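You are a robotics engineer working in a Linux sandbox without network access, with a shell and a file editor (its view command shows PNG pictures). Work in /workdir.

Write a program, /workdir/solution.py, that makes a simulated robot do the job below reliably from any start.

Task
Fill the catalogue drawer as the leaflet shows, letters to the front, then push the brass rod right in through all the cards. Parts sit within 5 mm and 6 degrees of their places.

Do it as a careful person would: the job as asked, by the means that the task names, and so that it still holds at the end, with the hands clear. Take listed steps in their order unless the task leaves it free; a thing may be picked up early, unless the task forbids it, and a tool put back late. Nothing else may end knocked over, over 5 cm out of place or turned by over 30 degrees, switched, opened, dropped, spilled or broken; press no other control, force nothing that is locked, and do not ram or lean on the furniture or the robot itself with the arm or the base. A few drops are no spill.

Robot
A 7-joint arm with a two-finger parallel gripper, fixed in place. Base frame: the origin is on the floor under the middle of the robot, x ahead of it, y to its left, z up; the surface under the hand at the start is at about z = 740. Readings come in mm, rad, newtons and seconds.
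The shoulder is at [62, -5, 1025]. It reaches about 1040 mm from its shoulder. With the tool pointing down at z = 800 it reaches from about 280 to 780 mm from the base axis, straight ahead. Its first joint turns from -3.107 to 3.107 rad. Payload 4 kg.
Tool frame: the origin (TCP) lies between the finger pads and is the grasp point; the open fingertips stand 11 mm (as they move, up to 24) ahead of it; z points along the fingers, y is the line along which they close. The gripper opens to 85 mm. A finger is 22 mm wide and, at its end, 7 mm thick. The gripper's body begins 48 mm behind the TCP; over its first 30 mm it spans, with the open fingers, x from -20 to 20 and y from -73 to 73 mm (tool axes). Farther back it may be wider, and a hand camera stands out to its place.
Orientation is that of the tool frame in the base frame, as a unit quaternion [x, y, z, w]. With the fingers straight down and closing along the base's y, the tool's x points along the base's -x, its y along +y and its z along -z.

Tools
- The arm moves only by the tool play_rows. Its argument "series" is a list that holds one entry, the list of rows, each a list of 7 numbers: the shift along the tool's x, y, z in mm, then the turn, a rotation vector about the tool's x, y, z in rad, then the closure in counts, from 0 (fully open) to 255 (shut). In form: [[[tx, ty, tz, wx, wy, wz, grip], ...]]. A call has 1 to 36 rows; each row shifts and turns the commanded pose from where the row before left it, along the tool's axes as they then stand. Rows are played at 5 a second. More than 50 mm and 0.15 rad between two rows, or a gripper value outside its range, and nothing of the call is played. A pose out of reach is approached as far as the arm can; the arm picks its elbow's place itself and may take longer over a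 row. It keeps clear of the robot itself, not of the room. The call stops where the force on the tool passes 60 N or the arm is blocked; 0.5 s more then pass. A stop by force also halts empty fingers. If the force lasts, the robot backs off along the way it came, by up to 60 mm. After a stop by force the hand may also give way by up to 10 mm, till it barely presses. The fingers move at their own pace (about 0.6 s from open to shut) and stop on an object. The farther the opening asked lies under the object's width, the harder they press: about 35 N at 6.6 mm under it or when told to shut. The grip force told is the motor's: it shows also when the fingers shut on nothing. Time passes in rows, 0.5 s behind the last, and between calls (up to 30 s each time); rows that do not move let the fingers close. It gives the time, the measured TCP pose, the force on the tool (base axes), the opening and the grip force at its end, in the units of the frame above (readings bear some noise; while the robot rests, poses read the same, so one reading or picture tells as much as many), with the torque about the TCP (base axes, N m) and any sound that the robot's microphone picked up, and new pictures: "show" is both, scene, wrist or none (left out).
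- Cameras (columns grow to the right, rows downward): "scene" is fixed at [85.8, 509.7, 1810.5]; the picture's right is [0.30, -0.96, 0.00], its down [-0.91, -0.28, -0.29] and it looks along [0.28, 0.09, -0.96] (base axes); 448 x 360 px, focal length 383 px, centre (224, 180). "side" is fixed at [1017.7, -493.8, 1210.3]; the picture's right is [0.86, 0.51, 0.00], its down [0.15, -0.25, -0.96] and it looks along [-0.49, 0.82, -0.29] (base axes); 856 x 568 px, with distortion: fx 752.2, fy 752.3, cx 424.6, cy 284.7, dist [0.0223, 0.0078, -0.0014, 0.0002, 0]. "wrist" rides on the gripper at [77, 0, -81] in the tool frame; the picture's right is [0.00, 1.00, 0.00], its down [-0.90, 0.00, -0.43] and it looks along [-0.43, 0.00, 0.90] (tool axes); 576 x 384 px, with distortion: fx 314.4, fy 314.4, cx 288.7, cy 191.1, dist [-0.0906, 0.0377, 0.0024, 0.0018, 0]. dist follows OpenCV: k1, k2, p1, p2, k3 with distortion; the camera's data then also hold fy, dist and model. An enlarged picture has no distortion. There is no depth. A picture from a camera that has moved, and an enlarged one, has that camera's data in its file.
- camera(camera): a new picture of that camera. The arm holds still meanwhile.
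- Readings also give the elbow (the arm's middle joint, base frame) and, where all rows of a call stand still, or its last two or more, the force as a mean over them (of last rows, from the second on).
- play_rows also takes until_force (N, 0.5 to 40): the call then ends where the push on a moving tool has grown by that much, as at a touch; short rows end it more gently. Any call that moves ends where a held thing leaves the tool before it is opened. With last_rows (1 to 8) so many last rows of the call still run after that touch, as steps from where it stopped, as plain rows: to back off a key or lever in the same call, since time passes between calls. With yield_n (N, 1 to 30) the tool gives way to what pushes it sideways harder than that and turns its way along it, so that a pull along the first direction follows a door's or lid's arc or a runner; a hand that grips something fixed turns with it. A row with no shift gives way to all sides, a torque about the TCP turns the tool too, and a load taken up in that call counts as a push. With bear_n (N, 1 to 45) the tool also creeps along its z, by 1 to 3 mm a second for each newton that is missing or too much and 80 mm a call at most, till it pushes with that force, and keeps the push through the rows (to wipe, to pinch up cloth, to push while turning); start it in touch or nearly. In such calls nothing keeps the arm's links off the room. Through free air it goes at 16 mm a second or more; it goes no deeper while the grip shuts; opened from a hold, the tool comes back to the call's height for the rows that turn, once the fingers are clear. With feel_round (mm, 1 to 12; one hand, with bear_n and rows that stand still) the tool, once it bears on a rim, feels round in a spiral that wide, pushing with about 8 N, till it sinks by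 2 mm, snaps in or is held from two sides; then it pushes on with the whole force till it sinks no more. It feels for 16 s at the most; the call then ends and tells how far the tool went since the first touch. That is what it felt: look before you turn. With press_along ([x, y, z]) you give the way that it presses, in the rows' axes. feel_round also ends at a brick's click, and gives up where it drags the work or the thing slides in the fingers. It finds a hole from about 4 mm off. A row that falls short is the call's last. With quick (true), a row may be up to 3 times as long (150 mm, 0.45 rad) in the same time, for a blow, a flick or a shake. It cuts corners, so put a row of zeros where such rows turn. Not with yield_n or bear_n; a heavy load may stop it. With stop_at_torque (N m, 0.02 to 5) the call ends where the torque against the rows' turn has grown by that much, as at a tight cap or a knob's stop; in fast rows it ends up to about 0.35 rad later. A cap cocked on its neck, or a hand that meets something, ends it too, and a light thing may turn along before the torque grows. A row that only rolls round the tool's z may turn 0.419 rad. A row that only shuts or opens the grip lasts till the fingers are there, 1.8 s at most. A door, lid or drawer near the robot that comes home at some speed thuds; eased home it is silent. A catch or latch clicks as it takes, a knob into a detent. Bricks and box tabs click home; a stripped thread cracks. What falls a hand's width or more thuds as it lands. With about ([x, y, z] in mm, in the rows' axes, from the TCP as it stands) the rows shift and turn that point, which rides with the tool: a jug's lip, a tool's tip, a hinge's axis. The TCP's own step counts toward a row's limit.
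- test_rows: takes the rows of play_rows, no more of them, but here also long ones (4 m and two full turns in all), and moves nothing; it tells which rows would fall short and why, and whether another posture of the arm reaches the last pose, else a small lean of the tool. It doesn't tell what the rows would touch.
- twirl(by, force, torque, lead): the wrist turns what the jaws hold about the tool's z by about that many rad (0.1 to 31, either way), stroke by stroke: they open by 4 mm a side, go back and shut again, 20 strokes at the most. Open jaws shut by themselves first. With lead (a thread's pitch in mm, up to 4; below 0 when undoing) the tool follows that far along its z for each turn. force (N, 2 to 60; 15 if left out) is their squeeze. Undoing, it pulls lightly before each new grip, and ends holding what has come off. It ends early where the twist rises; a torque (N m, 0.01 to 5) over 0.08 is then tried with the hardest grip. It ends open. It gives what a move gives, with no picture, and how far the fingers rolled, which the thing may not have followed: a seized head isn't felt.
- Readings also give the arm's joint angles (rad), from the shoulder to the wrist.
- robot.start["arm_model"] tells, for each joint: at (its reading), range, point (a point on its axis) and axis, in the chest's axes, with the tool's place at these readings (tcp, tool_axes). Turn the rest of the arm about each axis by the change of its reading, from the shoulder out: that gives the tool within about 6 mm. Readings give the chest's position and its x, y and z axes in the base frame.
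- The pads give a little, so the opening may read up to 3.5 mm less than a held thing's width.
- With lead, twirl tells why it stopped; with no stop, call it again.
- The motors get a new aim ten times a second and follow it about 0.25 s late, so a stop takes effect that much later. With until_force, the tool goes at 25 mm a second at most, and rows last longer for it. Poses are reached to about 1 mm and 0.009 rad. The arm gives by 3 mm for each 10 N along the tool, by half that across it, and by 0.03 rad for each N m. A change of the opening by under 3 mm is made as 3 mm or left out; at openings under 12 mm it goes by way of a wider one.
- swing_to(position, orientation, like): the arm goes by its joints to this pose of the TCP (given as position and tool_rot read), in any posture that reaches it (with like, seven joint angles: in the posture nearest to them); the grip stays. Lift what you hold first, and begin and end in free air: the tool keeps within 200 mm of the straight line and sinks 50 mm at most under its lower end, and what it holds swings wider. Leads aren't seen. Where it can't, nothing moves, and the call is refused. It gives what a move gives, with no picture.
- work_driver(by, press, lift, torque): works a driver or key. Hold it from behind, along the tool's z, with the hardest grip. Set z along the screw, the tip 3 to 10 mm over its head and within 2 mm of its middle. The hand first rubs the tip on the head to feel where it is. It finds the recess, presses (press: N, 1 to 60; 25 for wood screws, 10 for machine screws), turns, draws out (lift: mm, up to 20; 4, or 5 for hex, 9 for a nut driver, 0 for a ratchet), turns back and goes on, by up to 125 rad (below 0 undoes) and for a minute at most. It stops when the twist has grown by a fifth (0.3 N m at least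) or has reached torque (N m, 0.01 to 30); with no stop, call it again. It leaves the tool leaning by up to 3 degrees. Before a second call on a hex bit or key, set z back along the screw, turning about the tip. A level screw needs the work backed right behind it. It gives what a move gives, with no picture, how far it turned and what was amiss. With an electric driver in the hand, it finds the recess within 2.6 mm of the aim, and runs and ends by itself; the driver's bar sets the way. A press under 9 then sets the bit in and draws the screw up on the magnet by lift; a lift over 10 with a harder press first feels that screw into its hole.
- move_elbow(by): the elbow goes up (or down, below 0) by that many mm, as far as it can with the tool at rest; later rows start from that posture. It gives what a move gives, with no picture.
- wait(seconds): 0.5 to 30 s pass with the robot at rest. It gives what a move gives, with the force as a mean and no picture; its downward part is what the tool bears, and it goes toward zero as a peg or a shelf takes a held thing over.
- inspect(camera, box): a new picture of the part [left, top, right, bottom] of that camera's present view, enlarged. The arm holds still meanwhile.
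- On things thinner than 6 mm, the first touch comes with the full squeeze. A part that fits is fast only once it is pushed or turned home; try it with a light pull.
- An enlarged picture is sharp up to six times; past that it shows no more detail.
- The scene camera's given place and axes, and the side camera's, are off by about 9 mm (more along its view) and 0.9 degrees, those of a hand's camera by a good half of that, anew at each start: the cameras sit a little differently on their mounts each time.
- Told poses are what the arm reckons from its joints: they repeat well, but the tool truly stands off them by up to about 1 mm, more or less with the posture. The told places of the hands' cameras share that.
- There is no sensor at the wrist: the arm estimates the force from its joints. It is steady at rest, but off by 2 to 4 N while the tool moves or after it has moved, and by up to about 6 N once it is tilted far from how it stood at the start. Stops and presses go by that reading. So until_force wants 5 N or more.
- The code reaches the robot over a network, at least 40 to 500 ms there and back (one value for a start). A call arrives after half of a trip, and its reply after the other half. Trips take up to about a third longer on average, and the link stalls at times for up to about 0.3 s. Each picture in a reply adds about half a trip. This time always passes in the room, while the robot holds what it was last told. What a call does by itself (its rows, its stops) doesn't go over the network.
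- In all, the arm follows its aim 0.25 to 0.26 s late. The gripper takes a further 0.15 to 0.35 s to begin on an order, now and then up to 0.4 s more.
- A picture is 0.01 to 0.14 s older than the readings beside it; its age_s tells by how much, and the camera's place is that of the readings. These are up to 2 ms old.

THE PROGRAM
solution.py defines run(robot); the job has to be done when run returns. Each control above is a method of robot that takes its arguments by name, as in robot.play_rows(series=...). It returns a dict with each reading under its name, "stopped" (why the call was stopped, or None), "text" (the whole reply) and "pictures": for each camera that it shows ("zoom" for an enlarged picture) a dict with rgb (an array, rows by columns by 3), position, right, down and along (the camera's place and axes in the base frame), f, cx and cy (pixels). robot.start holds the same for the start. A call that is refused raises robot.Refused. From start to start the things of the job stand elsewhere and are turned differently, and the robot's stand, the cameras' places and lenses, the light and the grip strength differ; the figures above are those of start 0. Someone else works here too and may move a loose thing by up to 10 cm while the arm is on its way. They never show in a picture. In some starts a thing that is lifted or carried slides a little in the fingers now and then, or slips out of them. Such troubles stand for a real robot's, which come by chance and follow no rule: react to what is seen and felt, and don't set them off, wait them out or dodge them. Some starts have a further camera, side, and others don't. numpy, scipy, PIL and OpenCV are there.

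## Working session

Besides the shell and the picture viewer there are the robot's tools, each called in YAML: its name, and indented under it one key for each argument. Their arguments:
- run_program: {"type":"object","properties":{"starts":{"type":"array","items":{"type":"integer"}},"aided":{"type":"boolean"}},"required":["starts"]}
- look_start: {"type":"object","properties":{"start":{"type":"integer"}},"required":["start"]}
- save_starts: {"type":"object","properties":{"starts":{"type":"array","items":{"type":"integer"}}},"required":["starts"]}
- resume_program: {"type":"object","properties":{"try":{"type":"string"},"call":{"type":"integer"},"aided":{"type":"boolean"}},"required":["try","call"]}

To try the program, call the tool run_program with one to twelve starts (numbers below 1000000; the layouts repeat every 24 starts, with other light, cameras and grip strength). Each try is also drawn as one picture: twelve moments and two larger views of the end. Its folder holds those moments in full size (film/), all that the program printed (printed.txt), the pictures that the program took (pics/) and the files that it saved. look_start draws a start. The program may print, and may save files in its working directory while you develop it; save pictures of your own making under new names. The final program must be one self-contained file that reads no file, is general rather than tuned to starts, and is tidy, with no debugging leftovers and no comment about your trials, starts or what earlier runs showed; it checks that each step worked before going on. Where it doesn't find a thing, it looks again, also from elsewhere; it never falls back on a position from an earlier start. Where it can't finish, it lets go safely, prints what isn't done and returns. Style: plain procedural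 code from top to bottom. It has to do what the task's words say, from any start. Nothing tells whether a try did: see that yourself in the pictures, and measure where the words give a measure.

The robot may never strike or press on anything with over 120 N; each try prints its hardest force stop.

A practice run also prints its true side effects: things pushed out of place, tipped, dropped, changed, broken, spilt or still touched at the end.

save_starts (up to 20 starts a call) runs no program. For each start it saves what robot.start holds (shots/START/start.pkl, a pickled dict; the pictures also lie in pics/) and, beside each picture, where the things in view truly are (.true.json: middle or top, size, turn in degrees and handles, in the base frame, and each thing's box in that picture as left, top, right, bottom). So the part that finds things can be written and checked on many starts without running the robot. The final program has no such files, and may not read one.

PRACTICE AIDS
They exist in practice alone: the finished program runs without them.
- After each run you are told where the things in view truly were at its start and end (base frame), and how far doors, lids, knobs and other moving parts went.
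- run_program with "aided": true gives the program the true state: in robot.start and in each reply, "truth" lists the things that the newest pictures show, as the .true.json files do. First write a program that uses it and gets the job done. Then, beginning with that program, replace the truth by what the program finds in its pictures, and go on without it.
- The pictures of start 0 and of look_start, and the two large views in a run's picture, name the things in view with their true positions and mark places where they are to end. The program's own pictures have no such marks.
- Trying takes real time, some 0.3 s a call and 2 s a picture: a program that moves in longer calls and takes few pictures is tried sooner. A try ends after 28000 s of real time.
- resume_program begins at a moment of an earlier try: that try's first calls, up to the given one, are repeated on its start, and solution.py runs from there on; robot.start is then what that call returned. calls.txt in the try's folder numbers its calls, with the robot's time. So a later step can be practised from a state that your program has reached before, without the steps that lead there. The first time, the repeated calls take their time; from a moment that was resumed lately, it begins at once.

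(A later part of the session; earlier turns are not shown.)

```bash
cd /workdir && cat src/40_table.py src/50_plan.py
```

```text
# ---------------------------------------------------------------- the table top

def cell_of(points):
    """Row and column of the chart's cell under each point."""
    cells = np.clip(np.round((points[..., :2] - SHOULDER[:2]) / CHART_CELL).astype(int) + CHART_HALF, 0, 2 * CHART_HALF)
    return cells[..., 1], cells[..., 0]


def paint(chart, points, value):
    """Fill the outline of the points, as seen from above."""
    cv2.fillConvexPoly(chart, cv2.convexHull(np.int32(np.column_stack(cell_of(points)[::-1]))), float(value))


def corners(box, pose):
    return at(pose, lattice(box[0:2], box[2:4], box[4:6]))


def extent(name, pose):
    return np.vstack([corners(box, pose) for box in SHAPES[name]["boxes"]])


def distance_from(mask):
    return cv2.distanceTransform((~mask).astype(np.uint8), cv2.DIST_L2, 5) * CHART_CELL


def shrunk(mask, size):
    """The mask without those parts that are too narrow for a disc of this radius."""
    return distance_from(distance_from(~mask) > size) <= size


def inside_outline(mask):
    filled = np.zeros(mask.shape, np.uint8)
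    return cv2.fillConvexPoly(filled, cv2.convexHull(cv2.findNonZero(mask.astype(np.uint8))), 1) > 0


def largest_part(mask):
    _, labels, sizes, _ = cv2.connectedComponentsWithStats(mask.astype(np.uint8), connectivity=4)
    return labels == 1 + np.argmax(np.r_[sizes[1:, cv2.CC_STAT_AREA], 0])


def chart_table(pictures):
    """Chart the bare green top, the low things on it, the leaflet and the limits of the room."""
    steps = CHART_CELL * np.arange(-CHART_HALF, CHART_HALF + 1)
    cells = lattice(SHOULDER[0] + steps, SHOULDER[1] + steps, [TABLE])
    shape = (len(steps), len(steps))
    warmth = np.full(shape, np.inf)
    for picture in pictures:
        tint = tints(colours_at(picture, project(picture, cells).reshape(*shape, 2)))
        shown = visible(picture, cells, things).reshape(shape)
        warmth[shown] = np.minimum(warmth, tint @ [1, 0, 0.35] + (tint[..., 1] > 5.48))[shown]
    seen = np.isfinite(warmth)
    round_drawer = warmth[cell_of(at(things["drawer"], lattice([-95, -88, 88, 95], range(-90, 90, 10), [0])))]
    green = warmth < np.percentile(np.minimum(round_drawer, 9), 35) + 0.075
    under, boards = np.zeros(shape, np.uint8), np.zeros(shape, np.uint8)
    for name, pose in things.items():
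        points = extent(name, pose)
        if points[:, 2].min() < TABLE + 3:
            paint(under, points, 1)
        elif name in PACKS:
            paint(boards, corners((-170, 170, -48, 48, 0, 0), pose), 1)
    green = shrunk(green, 5)
    beside = (distance_from(under > 0) < 10) | (~seen & (distance_from(under > 0) < 40) & (boards == 0))
    free = largest_part(~shrunk(~(green | beside), 11))
    top = inside_outline(free & green)
    leaflet = largest_part(seen & ~free & (boards == 0) & (distance_from(~top) > 20))
    leaflet = inside_outline(leaflet | (seen & ~free & (distance_from(leaflet) < 20)))
    far = np.hypot(*np.meshgrid(steps, steps))
    front = cells[(top & (far < far[top].min() + 12)).ravel()].mean(0) - SHOULDER
    room = np.zeros(shape, np.uint8)
    edge = cells[(distance_from(top) < 25).ravel()]
    paint(room, np.vstack([edge, edge - front]), 1)
    room = (room > 0) | (far < 450)
    relief = np.where(free, TABLE, TABLE + 32.0) + np.minimum(2.5 * distance_from(~leaflet), 260)
    table.update(top=distance_from(top) < 40, free=free, clutter=shrunk(top & ~free, 11),
                 relief=np.where(room, relief, 3000).astype(np.float32))


def on_table(place):
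    return "top" not in table or table["top"][cell_of(place)]


def relief_with(scene):
    """The height of the table and of the things on it, each a little enlarged."""
    relief = table["relief"].copy()
    parts = [corners(box, pose) for name, pose in scene.items() for box in SHAPES[name]["boxes"]]
    for points in sorted(parts, key=lambda points: points[:, 2].max()):
        paint(relief, points, points[:, 2].max())
    return cv2.dilate(np.maximum(relief, table["relief"]), None)


def finger_points(width):
    inner, tip = width / 2, tip_ahead(width)
    points = np.vstack([lattice([-11, 0, 11], [inner, inner + 7], [tip]),
                        lattice([-11, 0, 11], [inner, inner + 12.5], [tip - 7, tip - 21, tip - 35])])
    return np.vstack([points, points * [1, -1, 1]])


def body_points(width):
    """Points on the rest of the hand: links, camera, the box opposite it and the wrist."""
    inner, round_ = width / 2, np.radians(np.arange(0, 360, 45))
    return np.vstack([lattice([-19, 19], np.linspace(-inner - 27, inner + 27, 7), [tip_ahead(width) - 44]),
                      lattice([-20, 20], [-min(inner + 45, 73), min(inner + 45, 73)], [-58]),
                      lattice([-20, 20], [-28, -9, 9, 28], [-48]),
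                      lattice([60, 72, 84, 96], [-28, -9, 9, 28], [-68]), lattice([-58], [-28, -9, 9, 28], [-72, -110]),
                      *(np.column_stack([50 * np.cos(round_), 50 * np.sin(round_), [z] * 8]) for z in (-110, -310))])


def spare_height(poses, points, relief):
    """For one or many poses of the hand: how far the lowest of its points stays above the relief."""
    points = points @ np.swapaxes(poses[0], -1, -2) + poses[1][..., None, :]
    return (points[..., 2] - relief[cell_of(points)]).min(-1)


def spare_reach(poses):
    """For one or many poses of the hand: how far, in mm, the arm stays from its limits."""
    fingers = poses[0][..., 2]
    wrist = poses[1] - WRIST_BACK * fingers - SHOULDER
    far = np.linalg.norm(wrist, axis=-1)
    drop = np.arccos(np.clip((far ** 2 + FOREARM ** 2 - UPPER_ARM ** 2) / (2 * far * FOREARM), -1, 1))
    slope, side = np.arcsin(wrist[..., 2] / far) - drop, np.arctan2(wrist[..., 1], wrist[..., 0])
    forearm = np.stack([np.cos(slope) * np.cos(side), np.cos(slope) * np.sin(side), np.sin(slope)], -1)
    bend = np.degrees(np.arccos(np.clip((forearm * fingers).sum(-1), -1, 1)))
    return np.minimum(np.minimum(722 - far, far - 255), 4 * (117 - bend))


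# ---------------------------------------------------------------- planning

def grip_pose(R, contact, depth, width):
    """The hand's pose with its fingertips this far past the contact, once it has shut to this width."""
    return R, np.array(contact, float) + (depth - tip_ahead(width)) * R[:, 2]


def push_pose(face, height):
    """In the drawer's frame: the open fingers' edges against a pack's back, this far above the floor."""
    R = hand_axes(-90, 13)
    return R, np.array([0, face, FLOOR + height]) - R @ [-11, 0, tip_ahead(50)]


def rod_grip(lying=False):
    """In the rod's frame: the shaft in the fingertips, and the camera on the side of the rod's tip."""
    pitch, depth = (ROD_SAG, 3.6) if lying else (10, 11)
    return grip_pose(hand_axes(-90, -pitch), (0, ROD_HALF - 91, 0), depth, 5)


def knob_push(depth):
    """In the drawer's frame: the shut fingers' edges against the knob of a rod that is this far in."""
    R = hand_axes(-90, -3)
    return R, np.array([0, FRONT_OUT + depth - 2 * ROD_HALF, 6]) - R @ [11, 0, tip_ahead(0)]


def rod_at(depth):
    """In the drawer's frame: the rod with its tip this far in."""
    return np.eye(3), np.array([0, FRONT_OUT + depth - ROD_HALF, HOLE_HIGH])


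def without(name, scene=things):
    return {other: pose for other, pose in scene.items() if other != name}


def chain_all(poses, pose):
    return poses[0] @ pose[0], poses[0] @ pose[1] + poses[1]


def footprint(margin=0.0):
    """Points that cover the drawer's underside."""
    return lattice(np.linspace(-75.5 - margin, 75.5 + margin, 14), np.linspace(FRONT_OUT - margin, BACK_OUT + margin, 17), [0])


def drawer_margins(poses):
    """For many poses of the drawer: about the least room, in mm, that any later step would have."""
    def least(chart, points):
        return chart[cell_of(points @ np.swapaxes(poses[0], 1, 2) + poses[1][:, None])].min(1)

    lane = lattice([0], np.arange(FRONT_OUT - 250, FRONT_OUT, 10), [0])
    push = chain_all(poses, push_pose(FRONT_IN + 5 * PACK_THICK + 22, 10))
    room, aside = distance_from(~table["free"]) - 3 * distance_from(table["free"]), distance_from(table["clutter"])
    margins = np.array([least(room, footprint()), least(aside, footprint()) - 20, least(aside, lane) - 28,
                        spare_reach(push), spare_reach(chain_all(poses, knob_push(50))) - 15,
                        spare_height(push, body_points(50), relief_with({})) / 2.5])
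    return -4 * np.logaddexp.reduce(-margins / 4)


def drawer_place():
    """A place for the drawer with room and reach for every step, and its margin in mm."""
    middle = azimuth(things["drawer"][1])
    choices = lattice(middle + np.arange(-20, 20.1, 1), np.arange(440, 621, 8), np.arange(-44, 45, 4))
    side, far, skew = choices.T
    places = np.column_stack([SHOULDER[0] + far * np.cos(np.radians(side)), SHOULDER[1] + far * np.sin(np.radians(side)),
                              np.full(len(far), TABLE)])
    axes = Rotation.from_rotvec(np.outer(np.radians(side + skew - 90), UP)).as_matrix()
    margins = drawer_margins((axes, places))
    best = np.argmax(np.minimum(margins, 20) - 0.05 * np.abs(skew) + 0.02 * far)
    return (axes[best], places[best]), margins[best]


def drawer_plans(goal, heading):
    """The ways to carry the drawer to the goal by a side wall, as (cost, grip, route), with the hand at this heading."""
    start, bare = things["drawer"], relief_with(without("drawer"))
    choices = lattice(range(-30, 31, 10), [-67.5, 67.5], [-35, -15, 10, 35])
    poses = [grip_pose(hand_axes(heading, pitch), (x, y, RIM), 30, 8) for pitch, x, y in choices]
    R, p = (np.array(part) for part in zip(*poses))
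    ways = (R, p), np.full(len(p), 35), np.full(len(p), 8), np.abs(choices[:, 2] + 15) / 25
    rolls = [nearest_angle(bearing(pose[0][:, 0]) + heading - azimuth(pose[1]) - 180) for pose in (start, goal)]
    swing = rolls[1] - rolls[0] + azimuth(goal[1]) - azimuth(start[1])
    costs = np.abs(rolls).sum() / 60 + sum(grip_costs(ways, pose, (relief_with({**things, "drawer": pose}), bare))
                                           for pose in (start, goal))
    inward = -turn("z", azimuth(goal[1]))[:, 0]
    for pivot in (point + drawn * inward for point in np.linspace(start[1], goal[1], 7) for drawn in (0, 40, 80)):
        route = ([(start[0], point) for point in np.linspace(start[1], pivot, 6)]
                 + [(turn("z", angle) @ start[0], pivot) for angle in np.linspace(0, swing, 25)]
                 + [(goal[0], point) for point in np.linspace(pivot, goal[1], 6)])
        heights = np.array([bare[cell_of(at(pose, footprint(3)))] for pose in route]) - TABLE
        route = [raised(pose, min(heights.max() + 10, 125)) for pose in route]
        reach = np.min([spare_reach((pose[0] @ R, at(pose, p))) for pose in route], axis=0)
        total = np.where(reach > 6, costs, np.inf) + (heights.max() + heights.mean()) / 30
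        yield total.min() + np.linalg.norm(pivot - goal[1]) / 500, poses[np.argmin(total)], route


def drawer_plan(goal):
    """A grip and a route that bring the drawer to the goal or, failing that, part of the way."""
    R, p = things["drawer"]
    swing = nearest_angle(bearing(goal[0][:, 0]) - bearing(R[:, 0]))
    steps = [(turn("z", turned * swing) @ R, p + gone * (goal[1] - p))
             for gone in (1, 0.7, 0.4) for turned in (1, 0.5, 0)]
    for step in [goal] + [step for step in steps if table["free"][cell_of(at(step, footprint(4)))].all()]:
        cost, grip, route = min((plan for heading in (-90, 90) for plan in drawer_plans(step, heading)),
                                key=lambda plan: plan[0])
        if np.isfinite(cost):
            log('drawer plan', r1(cost), step is goal, r1(grip[1]), r1(grip[0][:, 2]), 'lift', r1(route[0][1][2] - TABLE))  #dbg
            return grip, route
    raise Trouble("the drawer stands where the hand cannot take it")


def place_in_drawer(name):
    """In the drawer's frame: where a pack or the follower belongs."""
    index = list(PACKS).index(name) if name in PACKS else len(PACKS)
    half = (PACK_THICK if name in PACKS else FOLLOWER_THICK) / 2
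    return np.eye(3), np.array([0, FRONT_IN + index * PACK_THICK + half, FLOOR])


def grips(name):
    """The ways to hold a pack or the follower: poses in its frame, openings, held widths and costs."""
    half, high = (PACK_THICK / 2, PACK_HIGH) if name in PACKS else (FOLLOWER_THICK / 2, FOLLOWER_HIGH)
    ways = []
    for pitch in range(-60, 61, 5):
        sine, cosine = abs(np.sin(np.radians(pitch))), np.cos(np.radians(pitch))
        if name == "follower" and abs(pitch) <= 30:
            ways += [(grip_pose(hand_axes(heading, pitch), (0, 0, 93), 12, 22), 45, 22,
                      0.3 * abs(np.sin(np.radians(heading + 90)))) for heading in range(0, 360, 15)]
        for heading, x in ((heading, x) for heading in (0, 180) for x in (-38, 0, 38)):
            R = hand_axes(heading, pitch)
            deep = 29 if name in PACKS and PACKS[name][0] else 25
            ways.append((grip_pose(R, (x, 0, high - deep + 11 * sine + 10 * cosine), 10, 2 * half), 2 * half + 28,
                         2 * half, abs(x) / 15))
            for side, lowest in ((side, lowest) for side in (-90, 90) for lowest in (3, 14.5) if lowest < half):
                contact = turn("x", side) @ [x, 0, lowest + 11 * sine - half] + [0, 0, high / 2]
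                ways.append((grip_pose(turn("x", side) @ R, contact, 0, high), 85, high, 1 + abs(x) / 40 + lowest / 15))
    body, top = np.reshape(SHAPES[name]["boxes"][0], (3, 2)), np.reshape(SHAPES[name]["boxes"][-1], (3, 2))
    top[2, 0] = high

    def touches(box, points, margin):
        return ((points > box[:, 0] - margin) & (points < box[:, 1] + margin)).all(1).any()

    ways = [way for way in ways
            if not any(touches(box, at(way[0], body_points(way[2])[14:]), 6) for box in (body, top))
            and not (way[1] == 85 and touches(top, at(way[0], finger_points(way[2] + 2)), 7))]
    poses, openings, widths, costs = zip(*ways)
    return tuple(np.array(part) for part in zip(*poses)), np.array(openings), np.array(widths), np.array(costs)


def grip_costs(ways, pose, relief, in_drawer=False):
    """What each way to hold a thing costs with the thing in this pose; infinite where it is not possible."""
    R, p = pose[0] @ ways[0][0], at(pose, ways[0][1])
    lean, reach = np.degrees(np.arccos(np.clip(-R[:, 2, 2], -1, 1))), spare_reach((R, p))
    costs = np.full(len(p), np.inf)
    for opening in set(ways[1]):
        some = np.flatnonzero((ways[1] == opening) & (lean < (26 if in_drawer else 61)) & (reach > 6))
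        if in_drawer and opening > 50:
            continue
        hands = R[some], p[some]
        fingers = spare_height(hands, finger_points(34 if in_drawer else opening - 1), relief[1])
        body = spare_height(hands, body_points(opening)[14 * in_drawer:], relief[0])
        clear = (body > 3) & ((fingers > 1) | (in_drawer and opening == 50))
        cost = (lean[some] / 30) ** 2 + 1.5 * np.exp(-reach[some] / 12) + 2 * np.exp(-np.maximum(body, 0) / 8)
        wrist = hands[1] - WRIST_BACK * hands[0][:, :, 2] - SHOULDER
        wound = -(wrist[:, :2] * hands[0][:, :2, 0]).sum(1) / np.hypot(wrist[:, 0], wrist[:, 1])
        cost += np.maximum(np.abs(bearing(wrist.T)) - 80, 0) / 6 + 15 * np.maximum(wound - 0.75, 0)
        costs[some[clear]] = (cost + ways[3][some] / 2 + 5 * np.abs(R[some, 2, 1]))[clear]
    return costs


def resting_places(name, relief, near):
    """Poses in which a thing could be set down on the bare table, the nearest first."""
    room = distance_from(relief > TABLE + 1)
    spots = [SHOULDER * [1, 1, 0] + far * turn("z", side)[:, 0]
             for far in range(440, 800, 30) for side in np.arange(-90, 150, 3.0)]
    spots = [spot for spot in spots if all(np.linalg.norm(spot[:2] - place[:2]) > 70 for place in table["tried"])]
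    places = []
    for R, lift in lies(name, True):
        outer = extent(name, (R, np.zeros(3)))
        low, high = outer.min(0), outer.max(0)
        under = lattice(np.linspace(low[0], high[0], 7), np.linspace(low[1], high[1], 7), [0])
        for yaw in range(0, 360, 15):
            places += [(turn("z", yaw) @ R, spot + (TABLE + lift) * UP) for spot in spots if room[cell_of(spot)] > 18
                       and room[cell_of(under @ turn("z", yaw).T + spot)].min() > 18]
    places.sort(key=lambda place: np.linalg.norm(place[1] - near))
    return places[:2500]


def place_aside(name, opening):
    """Where the held thing is best set down, as it is held now."""
    relief, (R, p) = relief_with(things), inverse(held[name])
    way = (R[None], p[None]), np.array([opening]), None, np.zeros(1)
    places = resting_places(name, relief, arm["pose"][1])
    costs = [grip_costs(way, place, (relief, relief))[0] + np.linalg.norm(place[1] - arm["pose"][1]) / 300
             for place in places]
    if not np.isfinite(costs).any():
        raise Trouble(f"there is no room to set the {name} down")
    return places[np.argmin(costs)]


def choose_grip(name):
    """How to take a thing next: the grip, the opening, the width, and a place to set it down if it needs a new grip."""
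    ways = grips(name)
    relief = relief_with(without(name))
    relief = relief, np.where(relief == TABLE + 32, BOARD, relief)
    here = grip_costs(ways, things[name], relief)
    direct = to_go = grip_costs(ways, chain(things["drawer"], place_in_drawer(name)), relief, True)
    rest = None
    if (here + direct).min() > 6:
        places = resting_places(name, relief[0], things[name][1])
        costs = np.array([grip_costs(ways, place, relief) + np.linalg.norm(place[1] - things[name][1]) / 300
                          for place in places]).reshape(-1, len(here))
        for _ in range(2 if places else 0):
            via = costs + (costs + to_go).min(1, keepdims=True) + 4
            to_go = np.minimum(direct, via.min(0))
    best = np.argmin(here + to_go)
    if np.isinf(here[best] + to_go[best]):
        raise Trouble(f"the {name} lies where the hand cannot take it")
    if to_go[best] < direct[best]:
        rest = places[np.argmin(via[:, best])]
    log('  grip', name, 'cost', r1(here[best]), r1(to_go[best]), r1(direct[best]), 'open', ways[1][best], 'lean', r1(np.degrees(np.arccos(min(1, -(things[name][0] @ ways[0][0][best])[2, 2])))), 'rest', rest and (r1(rest[1], 0), r1(rest[0][:, 2])))  #dbg
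    return (ways[0][0][best], ways[0][1][best]), ways[1][best], ways[2][best], rest
```

```bash
cd /workdir && cat src/60_look.py
```

```text
# ---------------------------------------------------------------- looking

def look_at(robot, target, views, distance):
    """Pictures of a place; a view is a heading, counted from the way out from the robot, and a slant."""
    pictures = []
    for heading, slant in views:
        pose = overhead(viewpoint(target, azimuth(target) + heading, slant, distance))
        for _ in range(40):
            if "relief" not in table or spare_height(pose, body_points(85), table["relief"]) > 15:
                break
            pose = pose[0], pose[1] + 0.03 * (SHOULDER + 450 * turn("z", table["bearing"])[:, 0] - pose[1])
        travel(robot, pose, width=None if held else 85)
        pictures.append(snap(robot))
    return pictures


def table_spot(side, far):
    """A spot of the table, by its distance from the robot and its bearing from where the fixed camera is aimed."""
    return np.r_[(SHOULDER + far * turn("z", table["bearing"] + side)[:, 0])[:2], TABLE]


def survey(robot, views):
    """Pictures of the whole working area."""
    pictures = []
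    for side, far, heading, slant in views:
        pictures += look_at(robot, table_spot(side, far), [(heading, slant)], 495)
    return pictures


def calibrate(robot):
    """Find the drawer, and from several views of it how the hand camera sits on its mount."""
    pictures = []
    for views in SURVEYS:
        pictures += survey(robot, views)
        found = glimpses(pictures, "drawer", {})
        if found and found[0][0] > 0.5:
            break
    else:
        raise Trouble("the drawer was not found")
    drawer = along_sight(found[0][3], found[0][1], TABLE)
    across = turn("z", azimuth(drawer[1]))
    for side, heading in ((1, 100), (-1, 260)):
        pictures += look_at(robot, drawer[1] + across @ [-70, 110 * side, 0], [(heading, 15)], 400)
    pictures += look_at(robot, drawer[1] + 40 * UP, [(180, 8)], 230)
    rows, places = [np.hstack([np.eye(3) / 8, np.zeros((3, 2))])], [np.zeros(3)]
    for picture in pictures:
        trial = {"drawer": drawer}
        shift_search([picture], "drawer", trial, 30)
        if merit([picture], "drawer", trial, LEVEL, (6, 4, 3, 2, 1.5, 1)) > 0.55:
            rows.append(np.hstack([eye(picture)[0], -np.eye(3)[:, :2]]) / 2)
            places.append((TABLE * UP - trial["drawer"][1]) / 2)
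    if len(rows) > 2:
        solved = np.linalg.lstsq(np.vstack(rows), np.concatenate(places), rcond=None)[0]
        mount[:3] += solved[:3]
        drawer = drawer[0], np.r_[solved[3:], TABLE]
    things["drawer"] = drawer
    if fit(pictures, things, {"drawer": RESTING}, (8, 6, 5, 4, 3, 2, 1.5, 1, 1), True)["drawer"][0] < 0.6:
        raise Trouble("the views of the drawer do not agree")
    log('calibrated', r1(mount[:3]), r1(mount[3:] * 1e3), len(rows))  #dbg
    return [{key: value for key, value in picture.items() if isinstance(key, str)} for picture in pictures]


def best_pose(pictures, name, target):
    """The likeliest pose of a thing near the target, or None if nothing there looks like it."""
    def likeliest(found):
        near = [(worth, pose) for worth, pose in found if np.linalg.norm((pose[1] - target)[:2]) < 200]
        return next(((worth, pose) for worth, pose in sorted(near, key=lambda item: -item[0])
                     if name not in PACKS or pack_like(pictures, pose, things) == name), (0, None))

    worth, pose = likeliest(candidates(pictures, name, things))
    log('  near', name, r1(worth, 2), pose and (r1(pose[1], 0), r1(bearing(pose[0][:, 0]), 0)))  #dbg
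    if name != "drawer" and worth < (0.42 if name == "rod" else 0.7):
        tilted = tumbled(pictures, name, things) if "relief" in table else []
        worth, pose = likeliest(candidates(pictures, name, things, True) + [(w - 0.05, p) for w, p in tilted])
    log('  near best', name, r1(worth, 2), pose and (r1(pose[1], 0), r1(pose[0][2], 2)))  #dbg
    return pose if worth > (0.33 if name in PACKS else 0.5 if name == "drawer" else 0.42) else None


def find_near(robot, name, place, distance):
    """Look for a thing round a place from three sides, and again if it is off to one side. True if it is there."""
    slant = 28 if name == "rod" else 10
    for _ in range(2):
        target = np.r_[place[:2], TABLE + 30]
        pictures = look_at(robot, target, [(250, slant), (110, slant), (20, 30)], distance)
        if "drawer" in things and np.linalg.norm(things["drawer"][1] - target) < 150:
            still_there(pictures, "drawer", things)
        pose = best_pose(pictures, name, target)
        if pose is None:
            return False
        place, distance = at(pose, [0, 0, 40 * (name != "rod")]), 330
        if np.linalg.norm((place - target)[:2]) < 75:
            break
    things[name] = pose
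    return True


def find(robot, name, pictures=()):
    """Look for a thing where it was last seen, then all over the table."""
    if name in things and find_near(robot, name, things.pop(name)[1], 330):
        return
    for views in SURVEYS:
        pictures, tried = pictures or survey(robot, views), []
        for fallen in (False, True):
            found = candidates(pictures, name, things, fallen)
            log('  wide', name, fallen, [(r1(w, 2), r1(p[1], 0)) for w, p in found[:3]])  #dbg
            for worth, (_, place) in found[:2]:
                likely = worth > (0.05 if name == "rod" else 0.33)
                if likely and all(np.linalg.norm(place - other) > 60 for other in tried):
                    tried.append(place)
                    if find_near(robot, name, place, 290):
                        return
        pictures = ()
    for side, far in lattice([-4, 14, -22, 32, -40], [520, 680]):
        if find_near(robot, name, table_spot(side, far), 380):
            return
    raise Trouble(f"the {name} was not found")


def take_stock(robot):
    """Find the drawer, the packs and, if it shows, the follower, and chart the table."""
    pictures = calibrate(robot)
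    for name in [*PACKS, "follower"]:
        found = candidates(pictures, name, things)
        log(' stock', name, [(r1(w, 2), r1(p[1], 0), r1(bearing(p[0][:, 0]), 0)) for w, p in found[:2]])  #dbg
        if found and found[0][0] > 0.58 and all(name == "follower" or worth < found[0][0] - 0.12 or same_place(pose, found[0][1])
                                                for worth, pose in found):
            things[name] = found[0][1]
    fit(pictures, things, {name: RESTING for name in things}, (2, 1.5, 1, 1), True)
    chart_table(pictures)
    for name in PACKS:
        if name not in things:
            find(robot, name, pictures)
            chart_table(pictures)


def still_there(pictures, name, scene):
    """Place a resting thing anew by its edges. True if it shows about where it was."""
    trials = [dict(scene), dict(scene)]
    shift_search(pictures, name, trials[1])
    worths = [merit(pictures, name, trial, RESTING, (3, 2, 1.5, 1, 1), 0) for trial in trials]
    log('  there', name, r1(worths, 2), arm['dbg'], rel(scene[name], trials[np.argmax(worths)][name]))  #dbg
    if max(worths) > 0.44:
        scene[name] = trials[int(worths[1] > worths[0] + 0.03)][name]
    return max(worths) > 0.44


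def view_drawer(robot, hand, width=None):
    """Go to a pose that is given in the drawer's frame, and place the drawer anew from there.

    Returns the picture, or None if the hand did not get there.
    """
    for searched in (False, True):
        if not travel(robot, within_reach(chain(things["drawer"], hand)), width=width):
            return None
        picture = snap(robot)
        if still_there([picture], "drawer", things) or searched:
            return picture
        find(robot, "drawer")


def in_hand(picture, name):
    """Find out how far the held thing has sunk or turned between the pads. True if it shows."""
    pads = shifted(arm["pose"], z=8)
    down = local((pads[0], np.zeros(3)), -UP) * [1, 0, 1]
    down /= np.linalg.norm(down)
    before = chain(inverse(pads), chain(arm["pose"], held[name]))
    slips, loose, rolling = lattice(range(0, 26, 5), [0, -7, 7, -14, 14, -22, 22], [0], [0]), PINCHED, 0.02
    if name == "follower" and arm["width"] < 25:
        slips, loose, rolling = lattice([0, 7], [0, -6, 6, -13, 13], [0, -7, 7, -15, 15], [0, -4, 4]), BY_KNOB, 0.01
    best = -9, None
    for slip, play, bonus in [((0, 0, 0, 0), HELD_FAST, 0.08)] + [(slip, loose, 0) for slip in slips]:
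        sunk, turned, twisted, rolled = slip
        slipped = chain((turn("y", turned), sunk * down + rolled * ACROSS), (before[0] @ turn("z", twisted), before[1]))
        trial = {**things, name: chain(pads, slipped)}
        share, count = fit([picture], trial, {name: play}, (4, 3, 2, 1.5, 1, 0.7))[name]
        R, shift = chain(chain(inverse(pads), trial[name]), inverse(before))
        odd = np.linalg.norm(shift - max(0.0, shift @ down) * down)
        worth = share * count / (count + 12) + bonus - 0.004 * angle_between(np.eye(3), R) - rolling * odd
        if worth > best[0]:
            best = worth, trial[name]
    log('  in hand', name, r1(best[0], 2), rel(held[name], chain(inverse(arm["pose"]), best[1])))  #dbg
    if best[0] > 0.35:
        held[name], picture["carried"][name] = chain(inverse(arm["pose"]), best[1]), best[1]
    return best[0] > 0.35


def shaft_point(picture, pose, along):
    """A point of the rod's axis, from the shaft's place and width in an enlarged picture; None if it is unclear."""
    across = np.arange(-6, 6.01, 0.03)
    strip = lattice(across, along + np.linspace(-1.5, 1.5, 25), [0]).reshape(25, -1, 3)
    pixels = project(picture, at(pose, strip))
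    if pixels[..., 1].min() < 2 or pixels[..., 1].max() > len(picture["image"]) - 3:
        return None
    yellow = tints(colours_at(picture, pixels).mean(0)) @ [1, 0, -1]
    slope, across = yellow[4:] - yellow[:-4], across[2:-2]
    edges = []
    for way in (1, -1):
        rise, places = way * slope[::way], across[::way]
        first = np.argmax(rise > 0.12)
        peak = first + np.argmax(rise[first:first + 12])
        foot = np.flatnonzero(rise[:peak] < rise[peak] / 2)
        if not first or not len(foot):
            return None
        edges.append(np.interp(rise[peak] / 2, rise[foot[-1]:foot[-1] + 2], places[foot[-1]:foot[-1] + 2]))
    if not 3.6 < edges[1] - edges[0] < 7.5:
        return None
    origin = eye(picture)[1]
    sight = at(pose, [np.mean(edges), along, 0]) - origin
    apparent = 5.08 + 0.2 * abs(sight @ pose[0][:, 1]) / np.linalg.norm(sight)
    return origin + sight * apparent / np.ptp(edges)


def rod_in_hand(robot):
    """Find out how the held rod's free end lies, from above. True if it can be led into the hole like that."""
    pose, points = chain(arm["pose"], held["rod"]), []
    for middle in (48, 68, 88):
        picture = snap(robot, 6, at(pose, [0, middle, 0]))
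        points += [shaft_point(picture, pose, along) for along in middle + np.arange(-9, 9.1, 3)]
    points = local(pose, np.reshape([point for point in points if point is not None], (-1, 3)))
    log('  shaft', r1(points.T))  #dbg
    if len(points) < 8:
        return False
    rise, height = theilslopes(points[:, 2], points[:, 1] - ROD_HALF, method="joint")[:2]
    drift, side = theilslopes(points[:, 0], points[:, 1] - ROD_HALF, method="joint")[:2]
    if abs(np.median(points[:, 2])) < 1.5:
        rise = height = 0.0
    R = turn("z", -np.degrees(drift)) @ turn("x", np.degrees(rise))
    log('  rod tip', r1([side, height]), r1(np.degrees([drift, rise])))  #dbg
    held["rod"] = chain(held["rod"], (R, [side, ROD_HALF, height] - ROD_HALF * R[:, 1]))
    return -0.2 < held["rod"][0][2, 1] < 0.35
```

```bash
cd /workdir && cat src/70_job.py; cat dev/dbg.py
```

```text
# ---------------------------------------------------------------- handling

def pick_up(robot, name, grip, opening, width):
    """Look at a thing on the way down to it, and take it. True if it is between the fingers."""
    def above(height):
        R, p = chain(things[name], grip)
        way = UP - R[2, 1] * R[:, 1]
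        return R, p + height * way / np.linalg.norm(way)

    if not travel(robot, overhead(shifted(above(0), z=-80)), width=opening):
        return False
    if not still_there([snap(robot)], name, things):
        return False
    move(robot, above(45))
    if not still_there([snap(robot)], name, things):
        return False
    goal = above(0)
    move(robot, above(42))
    if not move(robot, goal, step=5, touch=12):
        move(robot, raised(arm["aim"], 1.5))
    if np.linalg.norm(arm["pose"][1] - goal[1]) < 5 and width - 4.5 < jaws(robot, SHUT) < width + 2.5:
        log('  took', name, arm['width'], rel(goal, arm['pose']))  #dbg
        held[name] = inverse(grip)
        del things[name]
        return True
    log('  NOT taken', name, arm['width'])  #dbg
    jaws(robot, opening)
    move(robot, above(50), step=15)
    return False


def let_go(robot, opening):
    """Open the fingers, note where that leaves the held thing, and rise clear of it."""
    for name in list(held):
        things[name] = chain(arm["pose"], held.pop(name))
    jaws(robot, opening)
    move(robot, raised(arm["aim"], 45), step=15)


def lay_down(robot, opening):
    """Lower what the hand holds, just where it is, until it rests on something, and let go."""
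    if holding():
        points = np.vstack([finger_points(opening), *(extent(name, held[name]) for name in held)])
        move(robot, raised(arm["aim"], TABLE - at(arm["aim"], points)[:, 2].min()), step=5, touch=8)
    let_go(robot, opening)


def carrying(name, pose):
    """The hand's pose that puts the held thing at this pose."""
    return chain(pose, inverse(held[name]))


def in_drawer(x, y, z, tilt=0.0):
    return chain(things["drawer"], (turn("y", tilt), np.array([x, y, z], float)))


def place_drawer(robot):
    """Turn and shift the empty drawer so that every later step has room and is within reach."""
    for _ in range(4):
        goal, margin = drawer_place()
        present = drawer_margins((things["drawer"][0][None], things["drawer"][1][None]))[0]
        log('drawer margins', r1(present), r1(margin), r1(radius(goal[1])))  #dbg
        if present > min(margin, 16) - 7:
            return
        grip, route = drawer_plan(goal)
        if pick_up(robot, "drawer", grip, 35, 8):
            lift = route[0][1][2] - TABLE
            if move(robot, raised(arm["aim"], lift), *(carrying("drawer", pose) for pose in route),
                    step=15, swing=5, about=held["drawer"][1]):
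                move(robot, raised(arm["aim"], min(0, 25 - lift)), step=15, touch=12)
            lay_down(robot, 35)
        locate_drawer(robot)
    raise Trouble("the drawer could not be brought within reach")


def locate_drawer(robot):
    things["drawer"] = turn("z", bearing(things["drawer"][0][:, 0])), np.r_[things["drawer"][1][:2], TABLE]
    picture = look_at(robot, things["drawer"][1] + 40 * UP, [(180, -5)], 260)[0]
    if not still_there([picture], "drawer", things):
        find(robot, "drawer")


def set_down(robot, name, place, opening):
    """Put the held thing down on the table, to take it in another way. False if it has been dropped."""
    for _ in range(3):
        if not holding():
            break
        place = place or place_aside(name, opening)
        if travel(robot, carrying(name, raised(place, 45))):
            in_hand(snap(robot), name)
            move(robot, carrying(name, raised(place, 25)), step=10, touch=10)
            move(robot, carrying(name, raised(place, -1)), step=4, touch=8)
            break
        table["tried"].append(place[1])
        place = None
    kept = holding() and same_place(place or things["drawer"], chain(arm["pose"], held[name]))
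    log('  set down' if kept else 'ODD dropped', name, r1(arm['pose'][1]), arm['reply']['time'])  #dbg
    if kept:
        let_go(robot, opening)
        things[name] = place
    else:
        lay_down(robot, opening)
    return kept


def aim_over_drawer(robot, name, y):
    """Hold the thing over its place, and find out how it and the drawer lie. False if it cannot go in like that."""
    picture = view_drawer(robot, carrying(name, (np.eye(3), np.array([0, y, PACK_HIGH + 45]))))
    if not picture or not holding() or not in_hand(picture, name):
        return False
    overlay(picture, {**things, **picture['carried']}, name + '_hover', 1)  #dbg
    return carrying(name, things["drawer"])[0][2, 2] < -0.85


def lower_in(robot, name):
    """Lower the held thing into the drawer, one corner first, and let go. True if it went in."""
    place = place_in_drawer(name)[1][1]
    high, low = (place + 8, place + 0.3) if name == "follower" else (place + (18 if stowed else 36),) * 2
    tilt = 5.0
    dip = HALF_WIDE * np.sin(np.radians(tilt))
    for _ in range(3):
        if not aim_over_drawer(robot, name, high):
            break
        way = [in_drawer(-1.5, high, FLOOR + PACK_HIGH + 14, tilt), in_drawer(-1.5, high, RIM + dip + 14, tilt),
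               in_drawer(-1.5, low, RIM + dip + 4, tilt), in_drawer(-1.5, low, RIM + dip - 4, tilt),
               in_drawer(1.2, low, RIM - dip + 3, tilt), in_drawer(1.0, low, RIM - dip - 3, tilt),
               in_drawer(0, low + 0.5, RIM - 20)]
        way = [carrying(name, pose) for pose in way]
        move(robot, way[0], step=15)
        move(robot, *way[1:], step=4, touch=10)
        for _ in range(3):
            if not holding() or not in_hand(snap(robot), name):
                break
            R, (_, _, height) = chain(inverse(things["drawer"]), chain(arm["pose"], held[name]))
            log('  lowered', name, height < RIM - 12, rel(things['drawer'], chain(arm['pose'], held[name])), r1(arm['force']))  #dbg
            if height + HALF_WIDE * abs(R[2, 0]) > RIM - 10:
                break
            if move(robot, carrying(name, in_drawer(0, low + 0.5, FLOOR - 0.5)), step=4, touch=10) or height < FLOOR + 4:
                let_go(robot, 29 if name in PACKS else 32)
                things[name] = in_drawer(0, low, FLOOR)
                return True
        move(robot, raised(arm["aim"], 50), step=10)
    return False


def gap_before(robot, name):
    """Look into the drawer: how far the thing stands behind its place, or None if it does not stand there."""
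    relative = chain(inverse(things["drawer"]), things[name])
    picture = view_drawer(robot, viewpoint(relative[1] + 60 * UP, -90, 22, 215), 50)
    things[name] = chain(things["drawer"], relative)
    there = picture and still_there([picture], name, things)
    picture and overlay(picture, things, name + '_in', 1)  #dbg
    log('  stands', name, there, rel(chain(things['drawer'], place_in_drawer(name)), things[name]))  #dbg
    side, gap, _ = local(things["drawer"], things[name][1]) - place_in_drawer(name)[1]
    return gap if there and gap > -4 and abs(side) < 4 else None


def push_forward(robot, name, gap):
    """Slide a pack up to the one before it: low down, where there is room for that, so that it does not tip."""
    back = place_in_drawer(name)[1][1] + PACK_THICK / 2
    last = name == list(PACKS)[-1]

    def hand(face, lift=0.0):
        pose = grip_pose(hand_axes(0), (0, face + 12.5, FLOOR + 44), 0, 0) if last else push_pose(face, 10)
        return chain(things["drawer"], raised(pose, lift))

    if not travel(robot, hand(back + gap + 4, 90 - 40 * last), width=0 if last else 50):
        return
    if move(robot, hand(back + gap + 4), step=5, touch=12):
        move(robot, hand(back - 1.5), step=3)
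        move(robot, hand(back + 5), step=10)
    move(robot, raised(arm["aim"], 100), step=25)


def join_drawer(name, gap):
    """Count a stowed thing as part of the drawer's shape from now on."""
    origin, boxes = place_in_drawer(name)[1], SHAPES[name]["boxes"]
    _, _, _, back, _, top = boxes[0]
    SHAPES["drawer"]["boxes"] += [tuple(box + origin.repeat(2)) for box in boxes]
    SHAPES["drawer"]["edges"].append([origin + [x, back + gap, top] for x in (-HALF_WIDE, HALF_WIDE)])
    stowed.append(name)


def seat(robot, name):
    """Close the gap before a thing in the drawer. True if it stands in its place."""
    for _ in range(4):
        gap = gap_before(robot, name)
        if gap is None:
            return False
        if gap < 1.8 or name == "follower":
            join_drawer(name, gap)
            del things[name]
            return True
        push_forward(robot, name, gap)
        things[name] = chain(things["drawer"], place_in_drawer(name))
    raise Trouble(f"the {name} does not slide into its place")


def fell_into_place(name):
    """True if the thing stands or leans forward in the drawer, the right way round, so that it can be slid home."""
    R, (side, gap, height) = chain(inverse(chain(things["drawer"], place_in_drawer(name))), things[name])
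    square = R[0, 0] if name in PACKS else abs(R[0, 0])
    leans = name in list(PACKS)[:-1] and 0.1 < -R[1, 2] < 0.7
    if square < 0.99 or abs(side) > 4 or not -4 < height < 4 + 8 * leans:
        return False
    if not leans:
        things[name] = shifted(chain(things["drawer"], place_in_drawer(name)), y=gap)
    return leans and gap < 70 or R[2, 2] > 0.99 and -4 < gap < 34


def carry_in(robot, name):
    """Take a thing and lower it into the drawer, with new grips on the way if need be. True if it went in."""
    for _ in range(4):
        grip, opening, width, rest = choose_grip(name)
        if not pick_up(robot, name, grip, opening, width):
            break
        move(robot, raised(arm["aim"], 25), step=10)
        if not rest and lower_in(robot, name):
            return True
        if not set_down(robot, name, rest, opening):
            break
    return False


def stow(robot, name):
    """Bring a pack or the follower to its place in the drawer."""
    for attempt in range(8):
        if attempt or name not in things:
            find(robot, name)
        if (fell_into_place(name) or carry_in(robot, name)) and seat(robot, name):
            return
    raise Trouble(f"the {name} could not be put in its place")


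def resistance(before):
    """By how much the push back from the drawer has grown since the earlier reading."""
    return (before - arm["force"]) @ things["drawer"][0][:, 1]


def slide_back(robot):
    """Push the filled drawer away from the table's edge, so that the rod is handled over the table."""
    room = distance_from(relief_with(without("drawer")) > TABLE + 1)
    body = lattice(np.linspace(-75.5, 75.5, 9), [-40, 0, 50, BACK_OUT], [0])
    R = hand_axes(-90, -10)

    def hand(far, lift=0.0):
        return chain(things["drawer"], (R, np.array([0, FRONT_OUT + far, 12 + lift]) - R @ [11, 0, tip_ahead(85)]))

    far = 0
    while (far < 200 and not table["free"][cell_of(at(things["drawer"], [0, far - 330, 0]))]
           and room[cell_of(at(things["drawer"], body + (far + 5) * BACK))].min() > 8
           and room[cell_of(at(things["drawer"], [[x, far + 130, 0] for x in (-70, 0, 70)]))].min() > 4):
        far += 5
    log('slide back', far)  #dbg
    if far > 15 and travel(robot, hand(-12, 110), width=85):
        if move(robot, hand(-12, 30), step=20) and move(robot, hand(-12), step=5, touch=12):
            move(robot, hand(far), step=5, touch=15)
            move(robot, shifted(arm["aim"], x=-12), step=6)
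        move(robot, raised(arm["aim"], 110), step=25)
        things["drawer"] = shifted(things["drawer"], y=far)
    locate_drawer(robot)


def start_rod(robot):
    """Lead the held rod's tip through the drawer's front and the first packs, and let go. True if it went in."""
    def hand(depth, lift=0.0):
        return carrying("rod", chain(things["drawer"], raised(rod_at(depth), lift)))

    for offset in (0, -2.5, 2.5, 0, -5, 5):
        picture = view_drawer(robot, carrying("rod", raised(rod_at(25), 150)))
        if not picture or not holding():
            break
        overlay(picture, {**things, **picture['carried']}, 'rod_high', 1)  #dbg
        if not move(robot, hand(-14, 125), hand(-14, 40), step=20) or not move(robot, hand(-14, 12), step=5, touch=12):
            break
        if not rod_in_hand(robot) or at(hand(0), CAMERA_FOOT)[2] < TABLE + FRONT_HIGH + 2:
            break
        move(robot, hand(-14, offset), hand(-5, offset), step=5, touch=12)
        free = arm["force"]
        move(robot, hand(11, offset), step=4, touch=12)
        log('  rod entry', offset, r1(resistance(free)))  #dbg
        if not holding():
            break
        if resistance(free) < 3:
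            for depth in (30, 48, 66):
                move(robot, hand(depth, offset / 2), step=4, touch=12)
                log('  rod at', depth, r1(resistance(free)))  #dbg
            let_go(robot, 28)
            return True
        move(robot, hand(-14, offset), step=8)
    log('ODD rod laid down', holding())  #dbg
    lay_down(robot, 28)
    return False


def rod_depth(robot, expected):
    """Look at the drawer's front: how far the rod is in, or None if it does not stick in the hole."""
    target = np.array([0, FRONT_OUT - min(60, ROD_HOME - expected), 30])
    picture = view_drawer(robot, viewpoint(target, -90, -12, 290), 85)
    if not picture:
        return None
    scene = {**things, "rod": chain(things["drawer"], rod_at(expected))}
    slide_to_knob([picture], scene, np.arange(10, ROD_HOME + 3, 0.5) - expected)
    overlay(picture, scene, 'rod_in', 1)  #dbg
    depth = local(things["drawer"], scene["rod"][1])[1] + ROD_HALF - FRONT_OUT
    log('  rod depth', r1(depth), knob_contrast(picture, scene, [0]))  #dbg
    return depth if colour_error([picture], "rod", scene) < 4 else None


def push_rod(robot, depth):
    """Push the rod on by its knob until the drawer begins to slide along."""
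    def hand(depth, lift=0.0):
        return chain(things["drawer"], raised(knob_push(depth), lift))

    if not travel(robot, hand(depth - 8, 110), width=0) or not move(robot, hand(depth - 8, 35), step=20):
        return
    if move(robot, hand(depth - 8), step=5, touch=12):
        free = arm["force"]
        for depth in np.linspace(depth, ROD_HOME + 5, 2 + int((ROD_HOME - depth) / 25))[1:]:
            move(robot, hand(depth), step=4, touch=15)
            log('  rod pushed', r1(depth), r1(resistance(free)))  #dbg
            if resistance(free) > 3.5:
                break
        move(robot, hand(depth - 15), step=10)
    move(robot, raised(arm["aim"], 110), step=25)


def thread_rod(robot):
    """Push the rod right in, through all the cards."""
    slide_back(robot)
    for _ in range(6):
        find(robot, "rod")
        if not pick_up(robot, "rod", rod_grip(things["rod"][1][2] < BOARD + 11), 26, 5):
            continue
        move(robot, raised(arm["aim"], 25), step=8)
        if not start_rod(robot):
            continue
        last_seen = things.pop("rod")
        depth = rod_depth(robot, 66)
        for _ in range(4):
            if depth is None:
                break
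            push_rod(robot, depth)
            depth = rod_depth(robot, ROD_HOME)
            if depth is not None and depth > ROD_HOME - 3.5:
                stowed.append("rod")
                return
        things["rod"] = last_seen
    raise Trouble("the rod could not be pushed home")


def give_up(robot):
    """Lower what the hand holds until it rests, let go and rise."""
    try:
        lay_down(robot, arm["width"] + 12)
        move(robot, overhead(raised(arm["aim"], 40)))
    except robot.Refused as refusal:
        print("The hand could not be withdrawn:", refusal)


def run(robot):
    note(robot.start)
    wrist, fixed = robot.start["pictures"]["wrist"], robot.start["pictures"]["scene"]
    arm.update(grip=0.0, frame=wrist["rgb"].shape[1::-1], focal=wrist["f"])
    along = np.array(fixed["along"])
    table["bearing"] = azimuth(fixed["position"] + along * (TABLE - fixed["position"][2]) / along[2])
    try:
        take_stock(robot)
        place_drawer(robot)
        for name in [*PACKS, "follower"]:
            save_state(name)  #dbg
            stow(robot, name)
        save_state('rod')  #dbg
        thread_rod(robot)
        print("The drawer is filled and the rod is home.")
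    except (Trouble, robot.Refused) as trouble:
        give_up(robot)
        print(f"Stopped: {trouble}. Not in place:", ", ".join(name for name in [*PACKS, "follower", "rod"]
                                                              if name not in stowed))

# ---- dev only
import pickle as _pk
_N=[0]
def log(*a):
    s=f"[{len(_LOG)}] "+' '.join(map(str,a)); open('log.txt','a').write(s+'\n') if 'loadrun' not in globals() else print(s)
    if 'NOT' in s: print(s[:60])
def r1(x,n=1): return np.round(x,n).tolist()
def rel(a,b):
    R,p=chain(inverse(a),b); return r1(p),r1(np.degrees(Rotation.from_matrix(R).as_rotvec()))
def overlay(pic,scene,tag,k=1.5):
    im=cv2.resize(np.clip(pic['image'],0,255).astype(np.uint8),None,fx=k,fy=k,interpolation=cv2.INTER_CUBIC)
    for n in scene:
        P,_,_=outline(n,scene[n],eye(pic)[1]); P=P[visible(pic,P,scene)]
        for u in project(pic,P): cv2.circle(im,tuple(int(v) for v in (u+.5)*k),1,(0,255,255),-1)
    _N[0]+=1; cv2.imwrite(f'ov{_N[0]:03d}_{tag}.png',im[:,:,::-1])
def flat_pose(x,y,z,yaw): return turn("z",yaw),np.array([x,y,z],float)
def truth_of(reply):
    out={}
    for t in reply.get('truth',[]):
        n=t['name']; c=np.array(t['centre'])
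        n={'catalogue drawer':'drawer','follower block':'follower','brass rod':'rod'}.get(n,n.replace(' card pack',''))
        if n in PACKS or n=='drawer' or (n=='follower' and t['tilt']==0):
            out[n]=flat_pose(c[0],c[1],t['foot_top_z'][0],t['yaw'])
    return out
def side(robot,P,z,cam='side'):
    c=robot.start['pictures'].get(cam) or robot.camera(camera=cam)['pictures'][cam]; H,W=c['rgb'].shape[:2]
    d=np.array(P)-c['position']; u=c['cx']+c['f']*(d@c['right'])/(d@c['along']); v=c['cy']+c['f']*(d@c['down'])/(d@c['along'])
    u=np.clip(u,W/2/z,W-W/2/z); v=np.clip(v,H/2/z,H-H/2/z)
    return robot.inspect(camera=cam,box=[float(x) for x in(u-W/2/z,v-H/2/z,u+W/2/z,v+H/2/z)])
_LOG=[]
_snap0=snap
def snap(robot,*a,**k):
    class W:
        def inspect(s,**kk): r=robot.inspect(**kk); s.truth=r.get('truth'); return r
    w=W(); p=_snap0(w,*a,**k); q=dict(p); q['truth']=w.truth; q['stowed']=list(stowed); q['time']=arm['reply']['time']; q['image']=np.clip(p['image']+.5,0,255).astype(np.uint8); q['things']=dict(things); q['mount']=mount.copy()
    import sys; q['by']=sys._getframe(1).f_code.co_name
    _LOG.append(1); _pk.dump(q,open(f'snap{len(_LOG):03d}.pkl','wb')); return p
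def swivel(reply):
    w=at(arm['pose'],[0,0,-WRIST_BACK])-SHOULDER; e=np.array(reply['elbow'])-SHOULDER; u=w/np.linalg.norm(w); e=e-u*(e@u); up=UP-u*u[2]
    return round(float(np.degrees(np.arctan2(np.cross(up,e)@u,up@e))))
_note0=note; _CALLS=[0]; _TRACE=[]
def note(reply):
    _note0(reply); _TRACE.append(f"{reply['time']:.1f} sw {swivel(reply)} st {stretch(arm['pose']):.0f} q {r1(reply['joint angles'],2)} p {r1(arm['pose'][1],0)} w {reply['width']} F {r1(arm['force'])} {reply['stopped'] or ''} {reply.get('sound') or ''}")
    open('trace.txt','a').write(_TRACE[-1]+'\n'); arm['reply']={k:v for k,v in reply.items() if k not in('pictures','truth')}; return reply
def save_state(tag):
    _pk.dump(dict(things=things,mount=mount,table=table,stowed=stowed,boxes=SHAPES['drawer']['boxes'],edges=SHAPES['drawer']['edges'],arm=arm,held=held),open(f'state_{tag}.pkl','wb')); log('STATE',tag,'time',arm['reply']['time'])
def load_state(robot,blob):
    import base64,zlib
    s=_pk.loads(zlib.decompress(base64.b64decode(blob))); things.update(s['things']); mount[:]=s['mount']; table.update(s['table']); stowed[:]=s['stowed']; SHAPES['drawer']['boxes']=s['boxes']; SHAPES['drawer']['edges']=s.get('edges',SHAPES['drawer']['edges']); arm.update(s['arm']); held.update(s['held'])
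```

```bash
cd /workdir && ./mk dev/dbg.py && cat dev/ok.py dev/an.py
```

```text
import sys,glob,re
for pat in sys.argv[1:]:
  for d in sorted(glob.glob(f'/workdir/runs/{pat}*')):
    print('==',d.split('/')[-1]); n=0
    for l in open(d+'/log.txt'):
        if re.search(r'SABOT|near best|ODD|NOT|stands \w+ (False|None)|rest \(|lowered \w+ False',l) and n<int(__import__('os').environ.get('N',16)): print(' ',re.sub(r'\s+',' ',l).replace('.0,',',').replace('.0]',']')[:130]); n+=1
import sys,re,glob,ast
for pat in sys.argv[1:]:
  for d in sorted(glob.glob(f'/workdir/runs/{pat}*')):
    print('==',d.split('/')[-1]); n=0
    for l in open(d+'/log.txt'):
        l=l.rstrip(); t=l.split(); k=t[1]; show=False
        if k=='in':
            w=float(t[4]); s,r=ast.literal_eval(l[l.index('(['):]); show=w<.42 or max(map(abs,s))>3.5 or max(map(abs,r))>3
        elif k=='there':
            w=max(ast.literal_eval(l[l.index('[',2):l.index(']',8)+1])); s,r=ast.literal_eval(l[l.rindex('(['):]); show=w<.45 or max(map(abs,s))>7
        elif k=='lowered': show=t[3]=='False'
        elif k in('near','wide','NOT','swing'): show=True; l=l[:120]
        elif k=='move': show=True; l=re.sub(r'stopped in row (\d+): (.{30}).*?\(\[',r'row \1 \2 ([',l)[:130]
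        elif k=='grip': show='rest None' not in l or float(t[t.index('lean')+1])>25
        elif k=='stock': show=(ast.literal_eval(l[l.index('[',2):]) or [(0,)])[0][0]<.6; l=l[:110]
        elif k=='rod' and t[2] in('entry','at'): show=abs(float(t[-1]))>2.9
        elif k=='rod' and t[2]=='depth': show=not(60<float(t[3])<70 or float(t[3])>185.5)
        elif k=='rod' and t[2]=='tip': show=max(map(abs,ast.literal_eval(l[l.index('[',2):l.index(']',8)+1])))>1.6
        elif k=='ODD': show=True
        if show and n<int(__import__('os').environ.get('N',14)): print(' ',re.sub(r'\s+',' ',l).replace('.0,',',').replace('.0]',']')); n+=1
```

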